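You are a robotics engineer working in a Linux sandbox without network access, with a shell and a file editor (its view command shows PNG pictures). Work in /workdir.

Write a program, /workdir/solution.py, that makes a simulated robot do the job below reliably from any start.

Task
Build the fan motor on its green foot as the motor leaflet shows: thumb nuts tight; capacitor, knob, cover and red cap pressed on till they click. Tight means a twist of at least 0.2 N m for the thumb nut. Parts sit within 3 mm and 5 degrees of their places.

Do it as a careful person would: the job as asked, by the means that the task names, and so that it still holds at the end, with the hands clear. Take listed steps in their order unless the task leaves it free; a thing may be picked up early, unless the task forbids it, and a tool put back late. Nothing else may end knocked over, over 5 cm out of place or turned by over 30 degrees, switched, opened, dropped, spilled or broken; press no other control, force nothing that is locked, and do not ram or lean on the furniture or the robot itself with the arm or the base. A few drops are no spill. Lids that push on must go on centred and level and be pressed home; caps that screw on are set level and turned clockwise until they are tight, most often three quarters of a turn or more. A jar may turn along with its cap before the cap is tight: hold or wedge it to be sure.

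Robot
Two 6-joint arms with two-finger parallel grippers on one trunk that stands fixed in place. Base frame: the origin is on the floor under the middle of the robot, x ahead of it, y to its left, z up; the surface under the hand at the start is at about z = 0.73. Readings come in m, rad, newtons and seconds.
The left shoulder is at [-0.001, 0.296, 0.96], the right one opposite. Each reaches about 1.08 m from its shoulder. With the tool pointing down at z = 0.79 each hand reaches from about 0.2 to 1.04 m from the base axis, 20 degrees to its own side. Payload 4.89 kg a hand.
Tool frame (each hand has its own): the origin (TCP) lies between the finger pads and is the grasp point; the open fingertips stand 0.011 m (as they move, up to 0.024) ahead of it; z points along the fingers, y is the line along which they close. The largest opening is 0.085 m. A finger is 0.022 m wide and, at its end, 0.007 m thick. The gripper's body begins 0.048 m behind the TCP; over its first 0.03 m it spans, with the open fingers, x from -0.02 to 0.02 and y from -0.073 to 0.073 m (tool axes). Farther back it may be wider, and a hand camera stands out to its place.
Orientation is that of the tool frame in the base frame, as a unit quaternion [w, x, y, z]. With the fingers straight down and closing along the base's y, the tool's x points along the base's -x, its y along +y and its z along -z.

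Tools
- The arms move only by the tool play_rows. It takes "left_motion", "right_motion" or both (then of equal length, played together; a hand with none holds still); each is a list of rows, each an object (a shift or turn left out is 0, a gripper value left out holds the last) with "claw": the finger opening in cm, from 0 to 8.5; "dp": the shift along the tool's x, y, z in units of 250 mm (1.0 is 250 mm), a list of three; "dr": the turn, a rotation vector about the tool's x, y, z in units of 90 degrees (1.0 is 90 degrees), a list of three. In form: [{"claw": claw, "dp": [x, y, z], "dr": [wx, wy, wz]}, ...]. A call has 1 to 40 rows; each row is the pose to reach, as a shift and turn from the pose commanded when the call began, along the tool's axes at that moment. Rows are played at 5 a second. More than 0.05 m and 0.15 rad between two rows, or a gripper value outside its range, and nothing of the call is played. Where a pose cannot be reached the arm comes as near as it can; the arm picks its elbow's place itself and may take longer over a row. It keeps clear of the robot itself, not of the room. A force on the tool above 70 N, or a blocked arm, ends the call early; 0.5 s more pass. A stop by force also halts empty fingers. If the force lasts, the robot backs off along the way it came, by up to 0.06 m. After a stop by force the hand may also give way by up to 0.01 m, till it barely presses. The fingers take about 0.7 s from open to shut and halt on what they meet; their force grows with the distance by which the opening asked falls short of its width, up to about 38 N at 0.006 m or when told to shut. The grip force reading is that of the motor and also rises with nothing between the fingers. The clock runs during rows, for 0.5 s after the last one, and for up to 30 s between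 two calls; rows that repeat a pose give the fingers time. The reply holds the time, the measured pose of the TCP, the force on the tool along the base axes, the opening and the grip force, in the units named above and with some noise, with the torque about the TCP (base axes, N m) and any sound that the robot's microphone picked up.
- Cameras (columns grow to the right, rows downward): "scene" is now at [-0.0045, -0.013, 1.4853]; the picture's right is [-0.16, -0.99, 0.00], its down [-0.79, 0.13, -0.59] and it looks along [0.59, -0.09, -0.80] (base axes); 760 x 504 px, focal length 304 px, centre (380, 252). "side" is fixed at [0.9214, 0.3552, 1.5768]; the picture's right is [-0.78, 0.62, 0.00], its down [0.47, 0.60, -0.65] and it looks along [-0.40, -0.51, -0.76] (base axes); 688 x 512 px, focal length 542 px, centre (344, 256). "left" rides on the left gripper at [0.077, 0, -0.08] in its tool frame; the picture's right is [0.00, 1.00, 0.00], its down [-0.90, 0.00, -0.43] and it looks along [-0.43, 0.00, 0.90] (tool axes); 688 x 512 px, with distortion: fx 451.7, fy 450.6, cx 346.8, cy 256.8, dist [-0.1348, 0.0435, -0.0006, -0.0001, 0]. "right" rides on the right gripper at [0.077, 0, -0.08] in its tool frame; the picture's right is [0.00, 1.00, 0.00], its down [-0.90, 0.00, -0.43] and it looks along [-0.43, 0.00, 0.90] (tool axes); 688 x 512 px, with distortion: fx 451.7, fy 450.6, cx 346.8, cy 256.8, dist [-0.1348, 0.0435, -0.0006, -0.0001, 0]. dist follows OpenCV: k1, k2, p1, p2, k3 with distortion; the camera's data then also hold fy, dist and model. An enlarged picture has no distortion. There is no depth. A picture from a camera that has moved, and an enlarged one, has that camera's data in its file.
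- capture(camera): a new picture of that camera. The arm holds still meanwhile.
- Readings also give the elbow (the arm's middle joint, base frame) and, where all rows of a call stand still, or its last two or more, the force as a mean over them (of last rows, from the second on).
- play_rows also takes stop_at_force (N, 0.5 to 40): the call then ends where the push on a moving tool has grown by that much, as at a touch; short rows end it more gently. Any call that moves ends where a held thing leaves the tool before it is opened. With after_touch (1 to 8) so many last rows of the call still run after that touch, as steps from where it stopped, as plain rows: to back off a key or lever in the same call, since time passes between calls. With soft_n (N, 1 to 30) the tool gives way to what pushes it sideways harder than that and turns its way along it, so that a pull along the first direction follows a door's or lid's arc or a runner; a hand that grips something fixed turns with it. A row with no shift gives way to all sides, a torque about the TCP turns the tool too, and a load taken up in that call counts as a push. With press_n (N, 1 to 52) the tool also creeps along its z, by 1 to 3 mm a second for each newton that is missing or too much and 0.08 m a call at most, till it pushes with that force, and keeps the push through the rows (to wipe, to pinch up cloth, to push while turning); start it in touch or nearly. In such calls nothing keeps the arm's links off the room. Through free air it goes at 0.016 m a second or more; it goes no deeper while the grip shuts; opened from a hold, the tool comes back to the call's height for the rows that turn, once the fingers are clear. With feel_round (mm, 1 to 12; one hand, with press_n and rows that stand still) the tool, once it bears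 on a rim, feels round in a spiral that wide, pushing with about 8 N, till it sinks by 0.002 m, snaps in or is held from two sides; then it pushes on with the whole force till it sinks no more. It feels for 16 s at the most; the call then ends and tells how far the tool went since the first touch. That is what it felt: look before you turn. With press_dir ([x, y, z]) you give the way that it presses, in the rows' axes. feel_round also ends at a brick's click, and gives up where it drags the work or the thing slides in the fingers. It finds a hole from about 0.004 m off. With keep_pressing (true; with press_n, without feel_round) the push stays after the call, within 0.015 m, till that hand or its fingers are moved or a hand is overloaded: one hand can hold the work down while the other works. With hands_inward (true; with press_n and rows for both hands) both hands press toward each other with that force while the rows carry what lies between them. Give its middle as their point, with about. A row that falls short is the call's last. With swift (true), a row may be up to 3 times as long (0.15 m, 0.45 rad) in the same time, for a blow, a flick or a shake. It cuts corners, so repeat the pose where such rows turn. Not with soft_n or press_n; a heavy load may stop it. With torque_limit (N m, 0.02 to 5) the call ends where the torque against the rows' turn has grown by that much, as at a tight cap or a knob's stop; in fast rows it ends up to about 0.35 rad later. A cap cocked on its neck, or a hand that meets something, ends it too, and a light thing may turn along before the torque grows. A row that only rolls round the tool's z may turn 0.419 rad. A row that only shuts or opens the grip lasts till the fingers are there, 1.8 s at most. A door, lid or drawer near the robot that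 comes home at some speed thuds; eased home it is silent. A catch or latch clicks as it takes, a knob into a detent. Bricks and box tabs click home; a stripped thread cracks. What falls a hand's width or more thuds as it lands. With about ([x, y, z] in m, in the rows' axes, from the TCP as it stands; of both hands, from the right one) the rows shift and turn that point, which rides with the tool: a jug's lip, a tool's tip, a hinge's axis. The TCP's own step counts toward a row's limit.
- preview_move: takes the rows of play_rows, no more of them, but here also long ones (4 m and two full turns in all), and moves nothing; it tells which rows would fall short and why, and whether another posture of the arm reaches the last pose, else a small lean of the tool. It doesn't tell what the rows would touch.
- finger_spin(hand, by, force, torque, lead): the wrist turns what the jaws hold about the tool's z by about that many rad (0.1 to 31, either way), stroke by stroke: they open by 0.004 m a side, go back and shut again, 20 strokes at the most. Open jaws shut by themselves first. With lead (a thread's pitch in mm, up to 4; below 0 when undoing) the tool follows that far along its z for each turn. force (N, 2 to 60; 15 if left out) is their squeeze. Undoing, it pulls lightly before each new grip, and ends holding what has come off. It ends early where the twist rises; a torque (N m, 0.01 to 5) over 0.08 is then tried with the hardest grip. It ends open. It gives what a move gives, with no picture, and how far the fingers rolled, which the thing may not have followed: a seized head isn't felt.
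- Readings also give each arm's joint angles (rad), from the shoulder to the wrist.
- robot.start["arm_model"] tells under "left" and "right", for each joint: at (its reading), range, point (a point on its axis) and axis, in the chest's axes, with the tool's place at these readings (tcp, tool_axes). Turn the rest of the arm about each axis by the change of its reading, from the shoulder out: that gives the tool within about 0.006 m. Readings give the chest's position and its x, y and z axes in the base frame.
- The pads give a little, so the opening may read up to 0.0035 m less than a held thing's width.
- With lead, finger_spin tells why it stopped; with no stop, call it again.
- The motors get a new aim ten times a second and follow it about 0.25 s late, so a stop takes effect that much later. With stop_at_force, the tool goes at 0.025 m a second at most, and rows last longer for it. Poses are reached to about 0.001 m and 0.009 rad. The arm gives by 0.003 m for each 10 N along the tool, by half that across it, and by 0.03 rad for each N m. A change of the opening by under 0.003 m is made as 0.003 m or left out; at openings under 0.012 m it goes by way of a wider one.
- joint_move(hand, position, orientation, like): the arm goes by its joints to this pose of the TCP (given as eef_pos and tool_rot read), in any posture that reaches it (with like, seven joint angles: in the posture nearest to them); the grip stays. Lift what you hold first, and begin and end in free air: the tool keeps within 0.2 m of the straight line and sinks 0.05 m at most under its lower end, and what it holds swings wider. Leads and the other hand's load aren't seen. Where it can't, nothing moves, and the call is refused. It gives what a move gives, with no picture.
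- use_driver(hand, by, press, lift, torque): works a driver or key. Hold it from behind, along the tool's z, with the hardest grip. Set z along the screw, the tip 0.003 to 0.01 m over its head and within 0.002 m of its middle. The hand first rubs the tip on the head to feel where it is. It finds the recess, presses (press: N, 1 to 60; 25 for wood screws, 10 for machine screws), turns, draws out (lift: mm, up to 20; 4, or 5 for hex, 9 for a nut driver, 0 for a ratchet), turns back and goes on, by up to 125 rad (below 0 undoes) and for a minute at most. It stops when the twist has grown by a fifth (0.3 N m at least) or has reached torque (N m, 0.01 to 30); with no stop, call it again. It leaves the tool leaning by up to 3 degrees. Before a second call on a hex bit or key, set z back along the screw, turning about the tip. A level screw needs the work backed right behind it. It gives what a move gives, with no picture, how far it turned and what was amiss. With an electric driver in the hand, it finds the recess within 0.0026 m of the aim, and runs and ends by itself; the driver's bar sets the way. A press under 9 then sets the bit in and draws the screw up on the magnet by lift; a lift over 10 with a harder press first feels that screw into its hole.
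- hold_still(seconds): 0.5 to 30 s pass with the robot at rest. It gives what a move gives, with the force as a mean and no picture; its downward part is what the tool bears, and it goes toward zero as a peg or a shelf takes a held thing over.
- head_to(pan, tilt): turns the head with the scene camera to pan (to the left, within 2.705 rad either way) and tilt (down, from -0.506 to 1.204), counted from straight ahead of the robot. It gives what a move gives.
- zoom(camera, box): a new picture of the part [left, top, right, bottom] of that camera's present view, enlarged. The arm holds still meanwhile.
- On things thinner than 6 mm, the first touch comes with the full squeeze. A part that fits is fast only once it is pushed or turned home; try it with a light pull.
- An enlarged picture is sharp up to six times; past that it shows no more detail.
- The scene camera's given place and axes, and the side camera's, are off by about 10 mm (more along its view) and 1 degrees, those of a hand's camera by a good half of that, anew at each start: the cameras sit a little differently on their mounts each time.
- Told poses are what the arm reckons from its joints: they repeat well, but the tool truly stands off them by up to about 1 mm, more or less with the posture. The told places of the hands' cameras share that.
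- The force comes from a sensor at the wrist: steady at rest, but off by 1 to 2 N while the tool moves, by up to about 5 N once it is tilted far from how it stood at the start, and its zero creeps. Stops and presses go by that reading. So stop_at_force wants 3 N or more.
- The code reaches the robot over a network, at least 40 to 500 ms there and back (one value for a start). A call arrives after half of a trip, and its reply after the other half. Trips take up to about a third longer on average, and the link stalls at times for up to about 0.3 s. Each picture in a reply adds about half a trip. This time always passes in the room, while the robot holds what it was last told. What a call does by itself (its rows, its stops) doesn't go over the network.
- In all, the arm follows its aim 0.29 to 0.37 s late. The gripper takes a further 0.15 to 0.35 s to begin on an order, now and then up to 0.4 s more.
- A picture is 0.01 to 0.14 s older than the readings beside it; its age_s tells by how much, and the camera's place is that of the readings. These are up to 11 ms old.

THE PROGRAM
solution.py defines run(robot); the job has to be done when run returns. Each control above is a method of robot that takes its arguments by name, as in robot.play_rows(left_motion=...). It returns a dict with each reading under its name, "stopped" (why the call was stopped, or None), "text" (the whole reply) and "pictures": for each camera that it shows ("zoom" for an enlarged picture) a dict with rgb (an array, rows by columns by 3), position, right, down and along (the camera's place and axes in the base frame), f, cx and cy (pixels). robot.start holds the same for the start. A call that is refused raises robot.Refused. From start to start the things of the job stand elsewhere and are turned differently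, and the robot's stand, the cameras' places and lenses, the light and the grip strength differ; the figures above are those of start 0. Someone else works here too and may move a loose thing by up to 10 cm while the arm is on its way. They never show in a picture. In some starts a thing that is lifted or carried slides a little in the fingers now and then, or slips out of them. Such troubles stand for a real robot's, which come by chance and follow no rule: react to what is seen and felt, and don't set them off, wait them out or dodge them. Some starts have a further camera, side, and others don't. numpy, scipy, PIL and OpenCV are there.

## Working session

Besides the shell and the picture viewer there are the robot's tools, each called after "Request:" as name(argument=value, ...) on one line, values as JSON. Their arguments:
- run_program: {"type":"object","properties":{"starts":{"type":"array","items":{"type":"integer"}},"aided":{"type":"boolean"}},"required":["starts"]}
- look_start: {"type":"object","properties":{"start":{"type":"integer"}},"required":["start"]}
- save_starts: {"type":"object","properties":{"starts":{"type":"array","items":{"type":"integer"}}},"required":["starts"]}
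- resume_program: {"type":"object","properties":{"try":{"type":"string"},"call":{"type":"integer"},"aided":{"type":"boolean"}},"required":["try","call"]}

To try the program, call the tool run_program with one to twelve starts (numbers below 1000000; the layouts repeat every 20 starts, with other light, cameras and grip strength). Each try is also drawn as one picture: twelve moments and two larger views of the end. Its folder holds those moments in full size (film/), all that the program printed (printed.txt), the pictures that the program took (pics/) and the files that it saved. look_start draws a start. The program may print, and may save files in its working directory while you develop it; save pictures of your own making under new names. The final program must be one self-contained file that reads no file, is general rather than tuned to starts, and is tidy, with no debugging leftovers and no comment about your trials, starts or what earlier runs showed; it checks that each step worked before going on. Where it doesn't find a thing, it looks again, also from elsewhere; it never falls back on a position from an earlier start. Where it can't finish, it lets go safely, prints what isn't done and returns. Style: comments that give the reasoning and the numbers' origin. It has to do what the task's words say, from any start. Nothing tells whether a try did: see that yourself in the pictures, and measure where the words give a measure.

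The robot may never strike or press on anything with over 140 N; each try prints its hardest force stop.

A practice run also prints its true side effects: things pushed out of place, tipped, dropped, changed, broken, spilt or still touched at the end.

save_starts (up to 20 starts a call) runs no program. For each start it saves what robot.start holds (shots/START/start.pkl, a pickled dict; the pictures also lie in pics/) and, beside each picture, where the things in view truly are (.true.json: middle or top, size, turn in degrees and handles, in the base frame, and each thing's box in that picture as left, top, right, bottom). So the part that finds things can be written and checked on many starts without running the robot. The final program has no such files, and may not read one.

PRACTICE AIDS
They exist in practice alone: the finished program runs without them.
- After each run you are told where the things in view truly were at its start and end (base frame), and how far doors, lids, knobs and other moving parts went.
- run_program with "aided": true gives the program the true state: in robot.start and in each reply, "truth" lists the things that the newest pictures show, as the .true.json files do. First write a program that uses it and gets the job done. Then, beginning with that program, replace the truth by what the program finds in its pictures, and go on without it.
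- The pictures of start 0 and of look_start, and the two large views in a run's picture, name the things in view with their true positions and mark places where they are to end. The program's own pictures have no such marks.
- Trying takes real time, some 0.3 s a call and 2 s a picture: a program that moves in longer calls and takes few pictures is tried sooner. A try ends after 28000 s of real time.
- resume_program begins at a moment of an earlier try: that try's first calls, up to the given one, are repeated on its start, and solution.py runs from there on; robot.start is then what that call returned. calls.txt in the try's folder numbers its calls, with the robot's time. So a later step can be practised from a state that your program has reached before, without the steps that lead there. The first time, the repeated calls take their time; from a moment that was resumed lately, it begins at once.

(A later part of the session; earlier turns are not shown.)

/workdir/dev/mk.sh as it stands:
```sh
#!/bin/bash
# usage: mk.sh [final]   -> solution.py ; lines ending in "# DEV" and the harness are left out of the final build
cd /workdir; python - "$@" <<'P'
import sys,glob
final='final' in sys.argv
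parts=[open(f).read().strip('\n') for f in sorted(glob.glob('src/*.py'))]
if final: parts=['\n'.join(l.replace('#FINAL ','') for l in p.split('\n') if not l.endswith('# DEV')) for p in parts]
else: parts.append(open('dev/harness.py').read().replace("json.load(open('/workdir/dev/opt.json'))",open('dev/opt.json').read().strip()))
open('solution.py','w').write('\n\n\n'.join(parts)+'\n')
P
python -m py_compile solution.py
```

```bash
cd /workdir && cat dev/opt.json && dev/mk.sh && wc -l solution.py src/* && ls runs | tail -5
```

```text
{"setbacks":5}
  2447 solution.py
   119 src/10_geometry.py
   170 src/20_shape.py
   208 src/30_parts.py
   188 src/40_vision.py
   227 src/50_arm.py
   301 src/55_relief.py
   196 src/60_bench.py
    97 src/70_hands.py
   147 src/74_finder.py
   288 src/78_planner.py
   131 src/82_job.py
   280 src/86_build.py
  4799 total
022_start17
022_start18
022_start19
022_start7
022_start8
```

Request:
run_program(starts=[30,34,22,23,26,31,32,37,39,20])

```text
start 30: the program ran to its end; ended at 1362 s after 925 calls; force stops 0; side effects: none; picture: runs/023_start30/film.png
truly, at the start (base frame, m): black end shield middle [0.476, 0.187, 0.742], turned 33.0 degrees; ball bearing middle [0.734, 0.031, 0.735], turned -80.0 degrees; wound stator middle [0.453, 0.311, 0.751], turned -75.0 degrees; rotor middle [0.614, 0.197, 0.792], turned 104.0 degrees; shaft sleeve middle [0.79, -0.37, 0.735], turned 152.0 degrees; ball bearing middle [0.631, -0.314, 0.741], turned 175.0 degrees; silver end shield middle [0.587, 0.324, 0.751], turned -93.0 degrees; dust collar middle [0.492, 0.073, 0.734], turned -96.0 degrees; fan wheel middle [0.737, 0.324, 0.74], turned -87.0 degrees; terminal block middle [0.588, -0.391, 0.738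], turned 54.0 degrees; thumb nut middle [0.41, -0.266, 0.737], turned -80.0 degrees; thumb nut middle [0.577, -0.222, 0.747], turned -159.0 degrees; thumb nut middle [0.694, -0.226, 0.747], turned 8.0 degrees; thumb nut middle [0.753, 0.123, 0.737], turned -134.0 degrees; shaft cap middle [0.443, -0.098, 0.736], turned 32.0 degrees; capacitor middle [0.454, -0.029, 0.742], turned -175.0 degrees
truly, at the end (base frame, m): black end shield middle [0.611, 0.09, 0.768], turned 0.0 degrees; ball bearing middle [0.611, 0.091, 0.766], turned -95.0 degrees; wound stator middle [0.611, 0.09, 0.789], turned -90.0 degrees; rotor middle [0.611, 0.091, 0.814], turned 103.0 degrees; shaft sleeve middle [0.612, 0.091, 0.809], turned -178.0 degrees; ball bearing middle [0.611, 0.091, 0.819], turned -66.0 degrees; silver end shield middle [0.611, 0.09, 0.819], turned -90.0 degrees; dust collar middle [0.611, 0.091, 0.844], turned -97.0 degrees; fan wheel middle [0.611, 0.088, 0.858], turned -90.0 degrees; terminal block middle [0.584, -0.008, 0.754], turned 90.0 degrees; thumb nut middle [0.643, 0.057, 0.837], turned -68.0 degrees; thumb nut middle [0.577, 0.057, 0.837], turned -157.0 degrees; thumb nut middle [0.577, 0.123, 0.837], turned -29.0 degrees; thumb nut middle [0.643, 0.123, 0.837], turned -160.0 degrees; shaft cap middle [0.611, 0.091, 0.875], turned 62.0 degrees; capacitor middle [0.638, 0.016, 0.772], turned 135.0 degrees
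Setback: the terminal block was not as it had been seen.
The fan motor is built.

start 34: the program ran to its end; ended at 1321 s after 922 calls; force stops 0; side effects: none; picture: runs/023_start34/film.png
truly, at the start (base frame, m): black end shield middle [0.364, 0.129, 0.742], turned -129.0 degrees; ball bearing middle [0.443, -0.052, 0.745], turned -78.0 degrees; wound stator middle [0.367, 0.381, 0.751], turned 92.0 degrees; rotor middle [0.326, 0.256, 0.792], turned 170.0 degrees; shaft sleeve middle [0.38, -0.284, 0.735], turned 96.0 degrees; ball bearing middle [0.747, -0.264, 0.735], turned -27.0 degrees; silver end shield middle [0.496, 0.338, 0.751], turned -40.0 degrees; dust collar middle [0.377, -0.218, 0.744], turned 60.0 degrees; fan wheel middle [0.744, 0.381, 0.74], turned -14.0 degrees; terminal block middle [0.592, -0.267, 0.738], turned 173.0 degrees; thumb nut middle [0.335, -0.116, 0.737], turned 39.0 degrees; thumb nut middle [0.516, -0.297, 0.737], turned -28.0 degrees; thumb nut middle [0.31, -0.175, 0.737], turned 177.0 degrees; thumb nut middle [0.656, 0.076, 0.737], turned -55.0 degrees; shaft cap middle [0.335, -0.054, 0.736], turned 167.0 degrees; capacitor middle [0.389, -0.009, 0.743], turned 39.0 degrees
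truly, at the end (base frame, m): black end shield middle [0.511, 0.14, 0.768], turned -180.0 degrees; ball bearing middle [0.511, 0.14, 0.766], turned -168.0 degrees; wound stator middle [0.511, 0.14, 0.789], turned 0.0 degrees; rotor middle [0.511, 0.14, 0.814], turned 154.0 degrees; shaft sleeve middle [0.511, 0.14, 0.809], turned 140.0 degrees; ball bearing middle [0.511, 0.14, 0.819], turned 8.0 degrees; silver end shield middle [0.511, 0.14, 0.819], turned -90.0 degrees; dust collar middle [0.511, 0.14, 0.844], turned 102.0 degrees; fan wheel middle [0.514, 0.139, 0.858], turned -18.0 degrees; terminal block middle [0.484, 0.042, 0.754], turned -90.0 degrees; thumb nut middle [0.477, 0.107, 0.837], turned 67.0 degrees; thumb nut middle [0.543, 0.107, 0.837], turned -42.0 degrees; thumb nut middle [0.477, 0.173, 0.837], turned -177.0 degrees; thumb nut middle [0.543, 0.173, 0.837], turned -100.0 degrees; shaft cap middle [0.511, 0.14, 0.875], turned -163.0 degrees; capacitor middle [0.538, 0.066, 0.774], turned 134.0 degrees
Setback: the bearing was not as it had been seen.
Setback: the cover was not as it had been seen.
Setback: the collar was not as it had been seen.
The fan motor is built.

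start 22: the program ran to its end; ended at 1575 s after 1006 calls; force stops 0; side effects: none; picture: runs/023_start22/film.png
truly, at the start (base frame, m): black end shield middle [0.437, 0.18, 0.742], turned 171.0 degrees; ball bearing middle [0.448, 0.081, 0.735], turned -42.0 degrees; wound stator middle [0.458, -0.015, 0.751], turned 137.0 degrees; rotor middle [0.547, 0.133, 0.792], turned -99.0 degrees; shaft sleeve middle [0.631, -0.209, 0.745], turned 139.0 degrees; ball bearing middle [0.697, -0.365, 0.741], turned -114.0 degrees; silver end shield middle [0.61, 0.3, 0.751], turned -101.0 degrees; dust collar middle [0.754, -0.035, 0.734], turned -106.0 degrees; fan wheel middle [0.784, 0.273, 0.74], turned -179.0 degrees; terminal block middle [0.565, -0.395, 0.738], turned 117.0 degrees; thumb nut middle [0.439, -0.196, 0.737], turned 36.0 degrees; thumb nut middle [0.678, -0.151, 0.747], turned -48.0 degrees; thumb nut middle [0.734, -0.205, 0.74], turned -113.0 degrees; thumb nut middle [0.758, 0.054, 0.737], turned 81.0 degrees; shaft cap middle [0.438, -0.325, 0.736], turned 143.0 degrees; capacitor middle [0.753, -0.131, 0.742], turned 74.0 degrees
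truly, at the end (base frame, m): black end shield middle [0.611, 0.04, 0.768], turned 90.0 degrees; ball bearing middle [0.611, 0.04, 0.766], turned -103.0 degrees; wound stator middle [0.611, 0.04, 0.789], turned 90.0 degrees; rotor middle [0.611, 0.04, 0.814], turned -114.0 degrees; shaft sleeve middle [0.612, 0.04, 0.809], turned 78.0 degrees; ball bearing middle [0.611, 0.04, 0.819], turned 18.0 degrees; silver end shield middle [0.61, 0.041, 0.819], turned -90.0 degrees; dust collar middle [0.611, 0.04, 0.844], turned -91.0 degrees; fan wheel middle [0.608, 0.039, 0.858], turned -162.0 degrees; terminal block middle [0.584, -0.058, 0.754], turned -90.0 degrees; thumb nut middle [0.643, 0.007, 0.837], turned 13.0 degrees; thumb nut middle [0.577, 0.007, 0.837], turned -88.0 degrees; thumb nut middle [0.577, 0.073, 0.837], turned -132.0 degrees; thumb nut middle [0.643, 0.073, 0.837], turned 47.0 degrees; shaft cap middle [0.611, 0.04, 0.875], turned 142.0 degrees; capacitor middle [0.638, -0.034, 0.773], turned 123.0 degrees
Setback: the capacitor was not as it had been seen.
The fan motor is built.

start 23: the program ran to its end; ended at 1245 s after 770 calls; force stops 0; side effects: none; picture: runs/023_start23/film.png
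truly, at the start (base frame, m): black end shield middle [0.452, 0.114, 0.742], turned -105.0 degrees; ball bearing middle [0.453, 0.013, 0.735], turned 1.0 degrees; wound stator middle [0.402, 0.243, 0.751], turned 61.0 degrees; rotor middle [0.552, 0.128, 0.792], turned -96.0 degrees; shaft sleeve middle [0.377, -0.199, 0.735], turned -130.0 degrees; ball bearing middle [0.425, -0.052, 0.735], turned 92.0 degrees; silver end shield middle [0.522, 0.231, 0.751], turned -101.0 degrees; dust collar middle [0.7, 0.033, 0.734], turned 110.0 degrees; fan wheel middle [0.814, 0.191, 0.74], turned 82.0 degrees; terminal block middle [0.357, -0.272, 0.738], turned 9.0 degrees; thumb nut middle [0.665, -0.048, 0.737], turned 159.0 degrees; thumb nut middle [0.599, -0.215, 0.747], turned 16.0 degrees; thumb nut middle [0.418, -0.113, 0.737], turned 7.0 degrees; thumb nut middle [0.739, -0.386, 0.737], turned -18.0 degrees; shaft cap middle [0.363, -0.071, 0.736], turned -121.0 degrees; capacitor middle [0.661, -0.448, 0.742], turned 0.0 degrees
truly, at the end (base frame, m): black end shield middle [0.561, -0.01, 0.768], turned 180.0 degrees; ball bearing middle [0.561, -0.01, 0.766], turned -15.0 degrees; wound stator middle [0.561, -0.009, 0.789], turned 0.0 degrees; rotor middle [0.56, -0.009, 0.814], turned -111.0 degrees; shaft sleeve middle [0.561, -0.009, 0.809], turned -145.0 degrees; ball bearing middle [0.56, -0.01, 0.819], turned 106.0 degrees; silver end shield middle [0.56, -0.01, 0.819], turned -90.0 degrees; dust collar middle [0.56, -0.009, 0.844], turned 109.0 degrees; fan wheel middle [0.562, -0.007, 0.858], turned 55.0 degrees; terminal block middle [0.534, -0.108, 0.754], turned 90.0 degrees; thumb nut middle [0.593, 0.023, 0.837], turned 63.0 degrees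; thumb nut middle [0.527, 0.023, 0.837], turned 5.0 degrees; thumb nut middle [0.527, -0.043, 0.837], turned 36.0 degrees; thumb nut middle [0.593, -0.043, 0.837], turned -49.0 degrees; shaft cap middle [0.56, -0.009, 0.875], turned -171.0 degrees; capacitor middle [0.588, -0.084, 0.772], turned 135.0 degrees
Setback: the red cap was not as it had been seen.
The fan motor is built.

start 26: the program ran to its end; ended at 1234 s after 869 calls; force stops 0; side effects: none; picture: runs/023_start26/film.png
truly, at the start (base frame, m): black end shield middle [0.43, 0.157, 0.742], turned 76.0 degrees; ball bearing middle [0.512, -0.257, 0.745], turned -150.0 degrees; wound stator middle [0.689, 0.119, 0.751], turned -92.0 degrees; rotor middle [0.44, 0.059, 0.792], turned -56.0 degrees; shaft sleeve middle [0.404, -0.127, 0.735], turned 163.0 degrees; ball bearing middle [0.532, -0.179, 0.745], turned 93.0 degrees; silver end shield middle [0.487, 0.288, 0.751], turned -145.0 degrees; dust collar middle [0.378, -0.081, 0.734], turned 75.0 degrees; fan wheel middle [0.673, 0.315, 0.74], turned -87.0 degrees; terminal block middle [0.798, -0.228, 0.738], turned -48.0 degrees; thumb nut middle [0.673, 0.012, 0.737], turned -50.0 degrees; thumb nut middle [0.534, -0.358, 0.737], turned 21.0 degrees; thumb nut middle [0.381, -0.172, 0.737], turned 176.0 degrees; thumb nut middle [0.779, -0.283, 0.737], turned 18.0 degrees; shaft cap middle [0.405, -0.33, 0.736], turned -105.0 degrees; capacitor middle [0.438, -0.055, 0.742], turned 47.0 degrees
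truly, at the end (base frame, m): black end shield middle [0.56, 0.089, 0.768], turned 90.0 degrees; ball bearing middle [0.56, 0.09, 0.819], turned -117.0 degrees; wound stator middle [0.56, 0.09, 0.789], turned 180.0 degrees; rotor middle [0.561, 0.09, 0.814], turned -72.0 degrees; shaft sleeve middle [0.561, 0.09, 0.809], turned -152.0 degrees; ball bearing middle [0.56, 0.09, 0.766], turned 33.0 degrees; silver end shield middle [0.56, 0.089, 0.819], turned 180.0 degrees; dust collar middle [0.56, 0.09, 0.844], turned 75.0 degrees; fan wheel middle [0.561, 0.087, 0.858], turned -90.0 degrees; terminal block middle [0.534, -0.008, 0.754], turned 90.0 degrees; thumb nut middle [0.593, 0.123, 0.837], turned -107.0 degrees; thumb nut middle [0.593, 0.057, 0.837], turned -7.0 degrees; thumb nut middle [0.527, 0.057, 0.837], turned -148.0 degrees; thumb nut middle [0.527, 0.123, 0.837], turned -31.0 degrees; shaft cap middle [0.561, 0.09, 0.875], turned -40.0 degrees; capacitor middle [0.588, 0.016, 0.772], turned 120.0 degrees
Setback: the thumb nut is not in the fingers.
The fan motor is built.

start 31: the program ran to its end; ended at 1820 s after 1231 calls; force stops 0; side effects: none; picture: runs/023_start31/film.png
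truly, at the start (base frame, m): black end shield middle [0.392, 0.017, 0.742], turned -95.0 degrees; ball bearing middle [0.698, -0.046, 0.735], turned 95.0 degrees; wound stator middle [0.404, 0.157, 0.751], turned 164.0 degrees; rotor middle [0.777, 0.049, 0.751], turned 108.0 degrees; shaft sleeve middle [0.353, -0.309, 0.735], turned -68.0 degrees; ball bearing middle [0.383, -0.064, 0.735], turned -90.0 degrees; silver end shield middle [0.591, 0.16, 0.751], turned 3.0 degrees; dust collar middle [0.403, -0.266, 0.734], turned -23.0 degrees; fan wheel middle [0.722, 0.166, 0.74], turned 179.0 degrees; terminal block middle [0.499, -0.447, 0.748], turned -73.0 degrees; thumb nut middle [0.641, -0.27, 0.747], turned -101.0 degrees; thumb nut middle [0.66, -0.381, 0.747], turned -68.0 degrees; thumb nut middle [0.657, -0.165, 0.737], turned -95.0 degrees; thumb nut middle [0.608, -0.496, 0.737], turned -120.0 degrees; shaft cap middle [0.717, -0.145, 0.736], turned -29.0 degrees; capacitor middle [0.676, -0.476, 0.742], turned 67.0 degrees
truly, at the end (base frame, m): black end shield middle [0.561, -0.06, 0.768], turned -90.0 degrees; ball bearing middle [0.56, -0.059, 0.766], turned 93.0 degrees; wound stator middle [0.561, -0.06, 0.789], turned 90.0 degrees; rotor middle [0.56, -0.06, 0.814], turned 68.0 degrees; shaft sleeve middle [0.56, -0.059, 0.809], turned -39.0 degrees; silver end shield middle [0.561, -0.06, 0.819], turned 0.0 degrees; dust collar middle [0.56, -0.059, 0.844], turned -53.0 degrees; fan wheel middle [0.558, -0.057, 0.858], turned 126.0 degrees; terminal block middle [0.534, -0.158, 0.754], turned 90.0 degrees; thumb nut middle [0.527, -0.093, 0.837], turned -132.0 degrees; thumb nut middle [0.527, -0.027, 0.837], turned -88.0 degrees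; thumb nut middle [0.593, -0.027, 0.837], turned -174.0 degrees; thumb nut middle [0.593, -0.093, 0.837], turned -97.0 degrees; shaft cap middle [0.56, -0.06, 0.875], turned -13.0 degrees; capacitor middle [0.588, -0.134, 0.772], turned 151.0 degrees; terminal cover middle [0.534, -0.158, 0.757], turned 90.0 degrees
Setback: the rotor is not in the fingers.
Setback: the rotor is not in the fingers.
Setback: the rotor is not in the fingers.
Setback: the rotor is not in the fingers.
Setback: the thumb nut was not as it had been seen.
The fan motor is built.

start 32: the program ran to its end; ended at 823 s after 466 calls; force stops 0; side effects: none; picture: runs/023_start32/film.png
truly, at the start (base frame, m): black end shield middle [0.378, 0.036, 0.742], turned -98.0 degrees; ball bearing middle [0.324, -0.119, 0.735], turned -81.0 degrees; wound stator middle [0.325, 0.169, 0.751], turned 1.0 degrees; rotor middle [0.51, 0.089, 0.751], turned -98.0 degrees; shaft sleeve middle [0.463, -0.27, 0.745], turned 104.0 degrees; ball bearing middle [0.399, -0.38, 0.745], turned 17.0 degrees; silver end shield middle [0.487, 0.148, 0.751], turned 177.0 degrees; dust collar middle [0.323, -0.386, 0.734], turned 64.0 degrees; fan wheel middle [0.663, 0.186, 0.74], turned 72.0 degrees; terminal block middle [0.402, -0.124, 0.738], turned 60.0 degrees; thumb nut middle [0.543, -0.316, 0.747], turned -107.0 degrees; thumb nut middle [0.669, -0.323, 0.737], turned -57.0 degrees; thumb nut middle [0.402, -0.211, 0.737], turned -73.0 degrees; thumb nut middle [0.33, -0.302, 0.737], turned -161.0 degrees; shaft cap middle [0.586, -0.434, 0.746], turned -170.0 degrees; capacitor middle [0.546, -0.466, 0.749], turned 8.0 degrees
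truly, at the end (base frame, m): black end shield middle [0.51, -0.06, 0.768], turned -180.0 degrees; ball bearing middle [0.51, -0.061, 0.766], turned -37.0 degrees; wound stator middle [0.51, -0.06, 0.789], turned -90.0 degrees; rotor middle [0.31, 0.091, 0.745], turned -87.0 degrees; shaft sleeve middle [0.463, -0.27, 0.745], turned 104.0 degrees; ball bearing middle [0.399, -0.38, 0.745], turned 17.0 degrees; silver end shield middle [0.477, 0.155, 0.751], turned 172.0 degrees; dust collar middle [0.323, -0.386, 0.734], turned 64.0 degrees; fan wheel middle [0.663, 0.186, 0.74], turned 72.0 degrees; terminal block middle [0.402, -0.125, 0.738], turned 58.0 degrees; thumb nut middle [0.543, -0.316, 0.747], turned -107.0 degrees; thumb nut middle [0.669, -0.323, 0.737], turned -57.0 degrees; thumb nut middle [0.402, -0.211, 0.737], turned -73.0 degrees; thumb nut middle [0.33, -0.302, 0.737], turned -161.0 degrees; shaft cap middle [0.586, -0.434, 0.746], turned -170.0 degrees; capacitor middle [0.546, -0.466, 0.749], turned 8.0 degrees
Setback: the bearing is not in the fingers.
Setback: the stator was not as it had been seen.
Setback: the rotor is not in the fingers.
Setback: the rotor is not in the fingers.
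Setback: the rotor is not in the fingers.
Setback: the rotor is not in the fingers.
Setback: the right arm was stopped on its way.
Stopped: the rotor could not be built in. Not built in: rotor, sleeve, bearing, silver end shield, thumb nut, thumb nut, thumb nut, thumb nut, knob, capacitor, terminal block, cover, collar, fan, red cap.

start 37: the program ran to its end; ended at 1377 s after 1007 calls; force stops 0; side effects: none; picture: runs/023_start37/film.png
truly, at the start (base frame, m): black end shield middle [0.423, 0.17, 0.742], turned 63.0 degrees; ball bearing middle [0.446, -0.022, 0.735], turned -10.0 degrees; wound stator middle [0.39, 0.31, 0.751], turned 177.0 degrees; rotor middle [0.592, 0.203, 0.792], turned 31.0 degrees; shaft sleeve middle [0.691, -0.219, 0.735], turned -74.0 degrees; ball bearing middle [0.687, -0.024, 0.735], turned -65.0 degrees; silver end shield middle [0.495, 0.304, 0.751], turned -85.0 degrees; dust collar middle [0.657, 0.058, 0.734], turned -124.0 degrees; fan wheel middle [0.625, 0.322, 0.74], turned -85.0 degrees; terminal block middle [0.4, -0.187, 0.738], turned -123.0 degrees; thumb nut middle [0.461, -0.211, 0.747], turned 90.0 degrees; thumb nut middle [0.395, 0.068, 0.737], turned 109.0 degrees; thumb nut middle [0.761, -0.329, 0.737], turned 131.0 degrees; thumb nut middle [0.555, -0.213, 0.747], turned 141.0 degrees; shaft cap middle [0.511, -0.378, 0.736], turned 33.0 degrees; capacitor middle [0.543, -0.333, 0.742], turned -88.0 degrees
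truly, at the end (base frame, m): black end shield middle [0.561, 0.091, 0.768], turned 0.0 degrees; ball bearing middle [0.56, 0.091, 0.766], turned -25.0 degrees; wound stator middle [0.561, 0.09, 0.789], turned 90.0 degrees; rotor middle [0.56, 0.09, 0.814], turned 32.0 degrees; shaft sleeve middle [0.561, 0.09, 0.809], turned -173.0 degrees; ball bearing middle [0.56, 0.09, 0.819], turned -49.0 degrees; silver end shield middle [0.561, 0.09, 0.819], turned -90.0 degrees; dust collar middle [0.56, 0.09, 0.844], turned 132.0 degrees; fan wheel middle [0.56, 0.087, 0.858], turned -90.0 degrees; terminal block middle [0.534, -0.008, 0.754], turned -90.0 degrees; thumb nut middle [0.527, 0.123, 0.837], turned 84.0 degrees; thumb nut middle [0.593, 0.123, 0.837], turned 86.0 degrees; thumb nut middle [0.593, 0.057, 0.837], turned 93.0 degrees; thumb nut middle [0.527, 0.057, 0.837], turned 134.0 degrees; shaft cap middle [0.56, 0.09, 0.875], turned 79.0 degrees; capacitor middle [0.588, 0.016, 0.772], turned -124.0 degrees
Setback: the fingers met something on their way to the sleeve.
Setback: the fingers met something on their way to the sleeve.
Setback: the fingers met something on their way to the sleeve.
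Setback: the fingers met something on their way to the sleeve.
The fan motor is built.

start 39: the program ran to its end; ended at 1568 s after 1034 calls; force stops 0; side effects: none; picture: runs/023_start39/film.png
truly, at the start (base frame, m): black end shield middle [0.277, -0.165, 0.742], turned 175.0 degrees; ball bearing middle [0.288, -0.448, 0.735], turned 174.0 degrees; wound stator middle [0.341, -0.036, 0.751], turned 78.0 degrees; rotor middle [0.603, -0.012, 0.792], turned 27.0 degrees; shaft sleeve middle [0.565, -0.471, 0.735], turned 149.0 degrees; ball bearing middle [0.631, -0.458, 0.735], turned -33.0 degrees; silver end shield middle [0.431, 0.135, 0.751], turned 179.0 degrees; dust collar middle [0.25, -0.268, 0.734], turned 177.0 degrees; fan wheel middle [0.569, 0.176, 0.74], turned -17.0 degrees; terminal block middle [0.348, -0.252, 0.748], turned 147.0 degrees; thumb nut middle [0.297, -0.333, 0.737], turned 175.0 degrees; thumb nut middle [0.421, -0.526, 0.737], turned 168.0 degrees; thumb nut middle [0.619, -0.094, 0.737], turned -133.0 degrees; thumb nut middle [0.368, -0.44, 0.747], turned 94.0 degrees; shaft cap middle [0.426, -0.429, 0.746], turned 47.0 degrees; capacitor middle [0.389, -0.313, 0.752], turned -41.0 degrees
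truly, at the end (base frame, m): black end shield middle [0.46, -0.06, 0.768], turned -90.0 degrees; ball bearing middle [0.461, -0.06, 0.766], turned -119.0 degrees; wound stator middle [0.46, -0.06, 0.789], turned 0.0 degrees; rotor middle [0.461, -0.06, 0.814], turned 27.0 degrees; shaft sleeve middle [0.461, -0.06, 0.809], turned -106.0 degrees; ball bearing middle [0.46, -0.06, 0.819], turned 9.0 degrees; silver end shield middle [0.46, -0.06, 0.819], turned -180.0 degrees; dust collar middle [0.46, -0.06, 0.844], turned -167.0 degrees; fan wheel middle [0.463, -0.061, 0.858], turned -18.0 degrees; terminal block middle [0.434, -0.158, 0.754], turned -90.0 degrees; thumb nut middle [0.427, -0.093, 0.837], turned -31.0 degrees; thumb nut middle [0.493, -0.093, 0.837], turned 155.0 degrees; thumb nut middle [0.493, -0.027, 0.837], turned 174.0 degrees; thumb nut middle [0.427, -0.027, 0.837], turned 78.0 degrees; shaft cap middle [0.46, -0.06, 0.875], turned 77.0 degrees; capacitor middle [0.488, -0.134, 0.772], turned 122.0 degrees
The fan motor is built.

start 20: the program ran to its end; ended at 1108 s after 752 calls; force stops 0; side effects: none; picture: runs/023_start20/film.png
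truly, at the start (base frame, m): black end shield middle [0.391, 0.002, 0.742], turned -116.0 degrees; ball bearing middle [0.646, -0.306, 0.745], turned -15.0 degrees; wound stator middle [0.425, 0.189, 0.751], turned -97.0 degrees; rotor middle [0.662, -0.029, 0.792], turned 30.0 degrees; shaft sleeve middle [0.454, -0.495, 0.735], turned -92.0 degrees; ball bearing middle [0.689, -0.151, 0.735], turned -7.0 degrees; silver end shield middle [0.531, 0.122, 0.751], turned -5.0 degrees; dust collar middle [0.42, -0.166, 0.734], turned 48.0 degrees; fan wheel middle [0.664, 0.177, 0.74], turned -91.0 degrees; terminal block middle [0.74, -0.474, 0.738], turned -178.0 degrees; thumb nut middle [0.429, -0.088, 0.737], turned 128.0 degrees; thumb nut middle [0.363, -0.311, 0.737], turned -105.0 degrees; thumb nut middle [0.511, -0.289, 0.747], turned -77.0 degrees; thumb nut middle [0.831, -0.439, 0.737], turned 180.0 degrees; shaft cap middle [0.724, -0.425, 0.736], turned -126.0 degrees; capacitor middle [0.357, -0.246, 0.742], turned 67.0 degrees
truly, at the end (base frame, m): black end shield middle [0.56, -0.06, 0.768], turned -180.0 degrees; ball bearing middle [0.56, -0.059, 0.819], turned 106.0 degrees; wound stator middle [0.56, -0.059, 0.789], turned 180.0 degrees; rotor middle [0.56, -0.059, 0.814], turned 45.0 degrees; shaft sleeve middle [0.56, -0.059, 0.809], turned -17.0 degrees; ball bearing middle [0.56, -0.059, 0.766], turned -7.0 degrees; silver end shield middle [0.56, -0.06, 0.819], turned 0.0 degrees; dust collar middle [0.56, -0.059, 0.844], turned 63.0 degrees; fan wheel middle [0.56, -0.062, 0.858], turned -90.0 degrees; terminal block middle [0.533, -0.158, 0.754], turned -90.0 degrees; thumb nut middle [0.593, -0.027, 0.837], turned 70.0 degrees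; thumb nut middle [0.527, -0.027, 0.837], turned -117.0 degrees; thumb nut middle [0.527, -0.093, 0.837], turned 1.0 degrees; thumb nut middle [0.593, -0.093, 0.837], turned 152.0 degrees; shaft cap middle [0.56, -0.059, 0.875], turned -81.0 degrees; capacitor middle [0.588, -0.134, 0.772], turned 150.0 degrees
Setback: the cover was not as it had been seen.
The fan motor is built.
```

```bash
cd /workdir && dev/lg 23.32 "" | grep -n -i "rotor" | head -40; cat dev/lg
```

```text
4:stock: missing ['rotor'] 
23:examine rotor 4 [509.36  88.48 753.26] [(255, 0.73, '[508.86  89.14 751.55]', 90), (254, 0.73, '[508.86  89.14 751.55]', 90), (-6, 0.44, '[506.59  87.09 756.16]', 81)]
80:PLAN stage rotor right lean 90 width 11.8 cost 0.86 tip 60.5 crowd 1.35 0.00 doubt 0.0
85:SETBACK the rotor is not in the fingers
87:examine rotor 4 [508.76  89.49 754.19] [(214, 0.69, '[508.78  88.92 751.66]', 90), (202, 0.69, '[509.2   89.38 750.64]', 92), (-83, 0.29, '[471.96 120.28 819.12]', 131)]
88:PLAN stage rotor right lean 90 width 11.8 cost 1.66 tip 60.5 crowd 1.91 0.00 doubt 0.0
93:SETBACK the rotor is not in the fingers
95:examine rotor 4 [508.57  88.1  754.18] [(245, 0.72, '[508.58  88.76 751.79]', 90), (230, 0.71, '[508.84  89.03 751.14]', 91), (-25, 0.42, '[505.93  86.64 756.79]', 80)]
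96:PLAN stage rotor right lean 67 width 11.8 cost 1.66 tip 59.6 crowd 2.55 0.00 doubt 1.0
101:SETBACK the rotor is not in the fingers
103:examine rotor 4 [508.38  88.72 754.19] [(246, 0.72, '[508.71  88.58 751.46]', 90), (246, 0.72, '[508.71  88.58 751.46]', 90), (-63, 0.38, '[506.1   85.77 758.08]', 79)]
104:PLAN stage rotor right lean 67 width 11.8 cost 1.66 tip 59.6 crowd 2.05 0.00 doubt 1.0
109:SETBACK the rotor is not in the fingers
111:examine rotor 4 [450.5   55.36 758.21] [(93, 0.55, '[455.59  82.08 752.57]', 90), (18, 0.47, '[455.25  81.27 751.98]', 91), (-11, 0.02, '[488.9   61.39 864.58]', 150)]
115:examine rotor 4 [403.75  84.14 751.72] [(269, 0.74, '[403.    84.3  754.26]', 90), (268, 0.74, '[402.99  84.3  754.24]', 90), (-31, 0.41, '[400.27  83.08 760.56]', 78)]
116:PLAN build rotor right lean 46 width 11.8 cost 0.80 tip 75.7 crowd 0.09 0.00 doubt 0.0
#!/bin/bash
# lg RUN.START [from-pattern [lines]] : the log without the calls;  LG=1 keeps the calls
a=${1%.*}; b=${1#*.}; f=$(printf "/workdir/runs/%03d_start%s/log.txt" $a $b)
if [ -z "$LG" ]; then c="grep -v ^#\|^.......[^ ]*zzz"; grep -v '^#\|^       ' $f; else cat $f; fi | awk -v p="$2" -v n="${3:-9999}" 'p==""||$0~p{s=1} s&&k++<n' | cut -c1-${W:-175}
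```

```bash
cd /workdir && cat src/78_planner.py
```

```text
# ---------------------------------------------------------------------------------------------
# Choosing how to take a part
# ---------------------------------------------------------------------------------------------

class Hold:
    """The tool's pose on a part that is turned about its axis by spin.

    The fingers open to wide and shut on width. gap is the least room that the hand must have.
    """

    def __init__(self, pose, spin, width, wide, cost, gap=.5):
        self.pose, self.spin, self.width, self.wide, self.cost, self.gap = pose, spin, width, wide, cost, gap


def firm_holds(kind, leans):
    """Holds with the fingers shutting along the part's y and leaning from its axis."""
    holds, (low, high) = [], kind.band
    for lean in {sign * lean for lean in leans for sign in (1, -1)}:
        R, sin, cos = DOWN @ rot(Y * lean), abs(math.sin(lean)), abs(math.cos(lean))
        inset, heights, shallow = 0., kind.tips, 0.
        if lean:
            # The part's axis crosses the pads as deep as leaves their corners 1.5 mm clear when it lies flat.
            inset = float(np.clip((kind.girth - 1.5 - 11 * cos) / sin, 2, 11))
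            beyond = min(inset / cos, 11 / sin)
            if abs(lean) > 2.1:
                heights = [high - 2 - beyond]
            elif abs(lean) > 1.05:
                heights = [min(low + 11, (low + high) / 2)]
            else:
                # When it stands, the lower corners must clear the table as well.
                tips = sorted({max(tip, 2 + max(11 - inset * sin / cos, 0) * sin) for tip in kind.tips})
                heights, shallow = [tip + beyond for tip in tips], max(tips[0] + 4 - high, 0)
        for rank, height in enumerate(heights):
            pose = Pose(Z * height - R @ Z * (fingertip(kind.width) - inset), R)
            holds += [Hold(pose, spin, kind.width, kind.wide, abs(lean) + .15 * rank + shallow) for spin in kind.sides]
    return holds


def makeshift_holds(kind, pose):
    """Holds that only get a part out of a tight place: shallow, off its middle, across other sides or a wall."""
    holds, (low, high), size = [], kind.band, np.ptp(kind.skin, axis=0)
    room = min(7, kind.wide - kind.width)
    pinches = [(Z * z, heading(side + PI / 2), kind.width, room)
               for side in kind.sides for z in (low + 2.5, (low + high) / 2, high - 2.5)]
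    if kind.radius < 35:
        axes = (X, Z) if kind.period else (Z,)
        pinches += [(kind.middle, sign * axis, size @ axis, room) for axis in axes for sign in (1, -1)]
    if kind.wall:
        radius, z, width = kind.wall
        pinches += [(heading(side + by) * radius + Z * z, sign * heading(side + by), width, 8)
                    for side in turns(4) for by in (0, -.25, .25) for sign in (1, -1)]
    for centre, across, width, room in pinches:
        y = pose.R @ across
        if abs(y[2]) > .6:
            continue
        z = unit(y * y[2] - Z)
        for lean, depth, aside in itertools.product((0, .35, -.35, .7, -.7), (8, 5, 2.5), (0, 5, -5, 9, -9)):
            R = rot(y * lean) @ np.column_stack([np.cross(y, z), y, z])
            tool = Pose(pose(centre) + R @ vec(aside, 0, depth - fingertip(width)), R)
            cost = 4 / depth + (aside / 9) ** 2 + .03 * norm(centre - kind.middle)
            # The hand comes by feel, so it may graze a neighbour.
            holds.append(Hold(pose.inv() @ tool, 0., width, width + room, cost, -.7))
    return holds


def hand_gaps(tool, opening, cloud):
    """How far from the hand those points are that are near it."""
    local = tool.inv()(cloud)
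    near = (abs(local[:, 0] - 20) < 90) & (abs(local[:, 1]) < 85) & (local[:, 2] < 40)
    return np.append(hand_shape(round(opening)).distances(local[near]), 99)


def lies_level(pose):
    return not .001 < abs(pose.axis[2]) < .999


def lowest(tool, opening):
    return tool(hand_skin(round(opening)))[:, 2].min()


def cheapest(options, *stages):
    """The option with the least sum of costs, or None. Later stages are worked out only where they matter.

    A stage gives an option's next cost, or a list of (cost, option) that it branches into.
    """
    order = itertools.count()
    queue = [(0., 0, next(order), option) for option in options]
    while queue:
        total, done, _, option = heapq.heappop(queue)
        if done == len(stages):
            return option
        result = stages[done](option)
        for cost, branch in result if isinstance(result, list) else [(result, option)]:
            if cost < math.inf:
                heapq.heappush(queue, (total + cost, done + 1, next(order), branch))
    return None


class Stance:
    """The hand on a part where it is taken up (thing is then given, with its skin as own) or set down.

    frame is the part's, turned about its axis to suit the fingers.
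    """

    def __init__(self, frame, hold, surroundings, thing=None, own=None):
        self.frame, self.hold, self.thing, self.own = frame, hold, thing, own
        self.known, self.clutter, self.walls = surroundings
        self.tool = frame @ hold.pose
        self.tilt = math.acos(np.clip(-self.tool.axis[2], -1, 1))
        self.strains = {}

    def hover(self):
        """Where the hand comes from: along its fingers from 25 mm over the part, or, with the part, from above."""
        if self.own is None:
            return self.tool.shifted(Z * 60)
        tip = self.tool(Z * fingertip(self.hold.wide))
        return self.tool.backed((self.own[:, 2].max() + 25 - tip[2]) / math.cos(self.tilt))

    def strain(self, arm):
        if self.tilt > 1.1:
            return math.inf
        if arm not in self.strains:
            self.strains[arm] = arm.strain(self.tool) + 1.2 * self.tilt ** 2
            if self.tilt > .1 and arm.strain(self.hover) == math.inf:
                self.strains[arm] = math.inf
        return self.strains[arm]

    def crowding(self):
        """0 where the hand has 8 mm of room, infinite where it would touch something."""
        tool, width, taking = self.tool, self.hold.width, self.own is not None
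        wide = self.hold.wide if taking else min(self.hold.wide, width + 6)
        floor = self.own[:, 2].min() if taking and lies_level(self.frame) else TABLE
        # The nearest points come first, and rule most stances out.
        if lowest(tool, width) < floor + .7 or hand_gaps(tool, wide, self.known[:700]).min() < self.hold.gap:
            return math.inf
        if taking and hand_gaps(tool, wide, self.own).min() < .3:
            return math.inf
        spare, hits, wall_hits = 7.5, 0., 0
        for back, opening in [(0, wide), (0, width)] + [(20, wide), (45, wide)] * (taking and self.tilt > .1):
            spare = min(spare, hand_gaps(tool.backed(back), opening, self.known).min() - self.hold.gap)
            # The clutter is known to 2 mm only and has stray points, so it counts by how much of it is in the way.
            hits = max(hits, np.clip(.4 - hand_gaps(tool.backed(back), opening, self.clutter) / 10, 0, 1).sum())
            wall_hits = max(wall_hits, np.sum(hand_gaps(tool.backed(back), opening, self.walls) < 1))
            if spare < 0 or hits > 60:
                return math.inf
        return 2 / (spare + .5) - .25 + .1 * hits + min(.2 * wall_hits, 3)

    def doubt(self):
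        """What failed once may fail again: a like turn of the hand, or fingers where they have met something."""
        tool, wide = self.tool, round(self.hold.wide)
        failed = sum(2 / (1 + (norm(tool.R - R) / .5) ** 4) for R in self.thing.failures)
        for ends in self.thing.snags:
            below = (ends[:, None] - Z * vec(0, 6, 12, 18)[:, None]).reshape(-1, 3)
            gaps = [hand_shape(wide).distances(tool.backed(back).inv()(below)) for back in (0, 15, 30)]
            met = np.mean(np.min(gaps, 0).reshape(len(ends), -1).min(1) < 1.5)
            alike = abs(unit(ends[1] - ends[0]) @ tool.R[:, 1]) > .85 and lowest(tool, wide) < ends[:, 2].min() + 1
            failed += math.inf if met > .8 else 4 * met + alike
        return failed if failed < 3.8 or self.thing.snags else math.inf

    def wrist_cost(self, arm):
        joints, cloud = arm.wrist(self.tool), np.vstack([self.known, self.clutter])
        hits = sum(np.sum(np.linalg.norm(cloud - joint, axis=1) < 75) for joint in joints)
        return 0. if hits < 8 and joints[:, 2].min() > TABLE + 75 else math.inf


Plan = collections.namedtuple('Plan', 'arm take put')


class Planner(Finder):
    def plan(self, thing, holds, targets, then=lambda frame: True, ask=True):
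        """The best way to carry a part to a target; None if there is none.

        targets gives, for a turn of the fingers about the part, the frames that it may be set
        down in, each with a cost. then tells if such a frame will do. ask: ask the robot about reach.
        """
        bench, kind, own, refused = self.bench, thing.kind, thing.pose(thing.kind.skin), []
        # The board under a part is not in the fingers' way.
        here = bench.surroundings(thing.middle, own[:, 2].min() + 4 if lies_level(thing.pose) else TABLE, thing)
        there = functools.cache(lambda *at: bench.surroundings(vec(*at), TABLE, thing))
        puts = {}

        def take_cost(plan):
            """Fingers that shut uphill would tip a round part."""
            arm, take = plan.arm, plan.take
            if take.strain(arm) == math.inf:
                return math.inf
            return (take.hold.cost + take.strain(arm) + 4 * take.tool.R[2, 1] ** 2
                    + .1 * (norm(arm.aim.p - arm.rest.p) < 30) + 3 * (not in_sight(thing.middle, take.hover)))

        def branch(plan):
            found, hold = [], plan.take.hold
            for frame, cost in targets(hold.spin):
                if (frame, hold.pose) not in puts:
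                    puts[frame, hold.pose] = Stance(frame, hold, there(*np.round(frame(kind.middle), -1)))
                put = puts[frame, hold.pose]
                found.append((cost + put.strain(plan.arm), plan._replace(put=put)))
            return found

        def reach_cost(arm, stance):
            """What is near a pose that the robot has refused is taken as refused, too."""
            marks = np.vstack([arm.wrist(stance.tool), 40 * stance.tool.R[:, 0]])
            if any(abs(marks - other).max() < 30 for other in refused):
                return math.inf
            self.use(arm)
            if all(self.way(arm, tool, stance.hold.wide) for tool in (stance.tool, stance.hover)):
                return 0.
            refused.append(marks)
            return math.inf

        takes = [Stance(thing.pose.spun(hold.spin), hold, here, thing, own) for hold in holds]
        return cheapest(
            [Plan(arm, take, None) for take in takes for arm in self.arms],
            take_cost,
            lambda plan: plan.take.doubt,
            lambda plan: plan.take.crowding,
            lambda plan: plan.take.wrist_cost(plan.arm),
            branch,
            lambda plan: plan.put.crowding,
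            lambda plan: plan.put.wrist_cost(plan.arm),
            lambda plan: 0. if then(plan.put.frame) else math.inf,
            lambda plan: ask and (reach_cost(plan.arm, plan.take) or reach_cost(plan.arm, plan.put)))

    def plan_building(self, thing, step, ask=True):
        """A way to carry a part straight to its seat."""
        kind, seat = thing.kind, self.bench.foot @ step.seat
        long = kind in (ROTOR, CAPACITOR)
        # How a short part lies in the fingers is known well enough only if it was taken up level.
        if thing.pose.tilt > .05 and not long:
            return None
        any_turn = [(seat.spun(by), 0.) for by in turns(24)]

        @functools.cache
        def targets(spin):
            if not kind.period:
                return any_turn
            return [(seat.spun(spin + by), 0.) for by in turns(round(2 * PI / kind.period))]

        return self.plan(thing, firm_holds(kind, (0, .3, .62, .8, .98) if long else (0,)), targets, ask=ask)

    def resting_places(self, thing, attitudes):
        """Frames on free spots of the table, in these attitudes and turned any way, each with a cost."""
        kind, cloud, frames = thing.kind, self.bench.cloud(thing), []
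        for rank, spot in enumerate(self.bench.free_spots(kind, thing)):
            near = cloud[np.linalg.norm(cloud - spot, axis=1) < 2 * kind.radius + 20]
            for R in (rot(Z * yaw) @ attitude for yaw in turns(12) for attitude in attitudes):
                frame = Pose(spot - R @ kind.middle, R)
                frame = frame.shifted(Z * (TABLE - kind.bottom(frame)))
                if np.all(kind.shape.distances(frame.inv()(near)) > 8):
                    frames.append((frame, .15 * rank))
        return frames

    def plan_staging(self, thing, step=None):
        """A way to set a part down on a free spot, such that it can be built in from there."""
        kind = thing.kind
        # A long part is laid flat. What is upside down is turned over in two goes.
        halfway = thing.pose.tilt > 2.1 and kind not in (ROTOR, CAPACITOR)
        flat = halfway or kind is CAPACITOR or (kind is ROTOR and thing.pose.tilt > .05)
        frames = self.resting_places(thing, [rot(Y * PI / 2), rot(Y * PI / 2) @ rot(Z * PI)] if flat else [np.eye(3)])

        @functools.cache
        def will_do(frame):
            if not step or halfway:
                return True
            before = thing.pose, thing.failures, thing.snags
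            thing.pose, thing.failures, thing.snags = frame, [], []
            found = self.plan_building(thing, step, ask=False)
            thing.pose, thing.failures, thing.snags = before
            return found is not None

        holds = firm_holds(kind, (0, .3, .62, .8, .98, 1.25, PI / 2, 1.9, 2.36))
        return self.plan(thing, holds, lambda _: frames, will_do)

    def plan_freeing(self, thing):
        """A way to get a part out into the open: level if it only leans, else as it lies."""
        frames = self.resting_places(thing, [np.eye(3) if thing.pose.tilt < .7 else thing.pose.R])
        return self.plan(thing, makeshift_holds(thing.kind, thing.pose), lambda _: frames)

    def plan_next(self, thing, step):
        """(plan, whether it builds the part in). A stage on the way is added where it is needed or clearly safer."""
        best = math.inf, None, False
        for extra, find in ((0., self.plan_building), (.7, self.plan_staging), (.9, lambda *_: self.plan_freeing(thing))):
            plan = find(thing, step) if extra < best[0] else None
            if plan:
                best = min(best, (extra + plan.take.crowding + plan.take.doubt, plan, not extra), key=first)
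        return best[1:]
```

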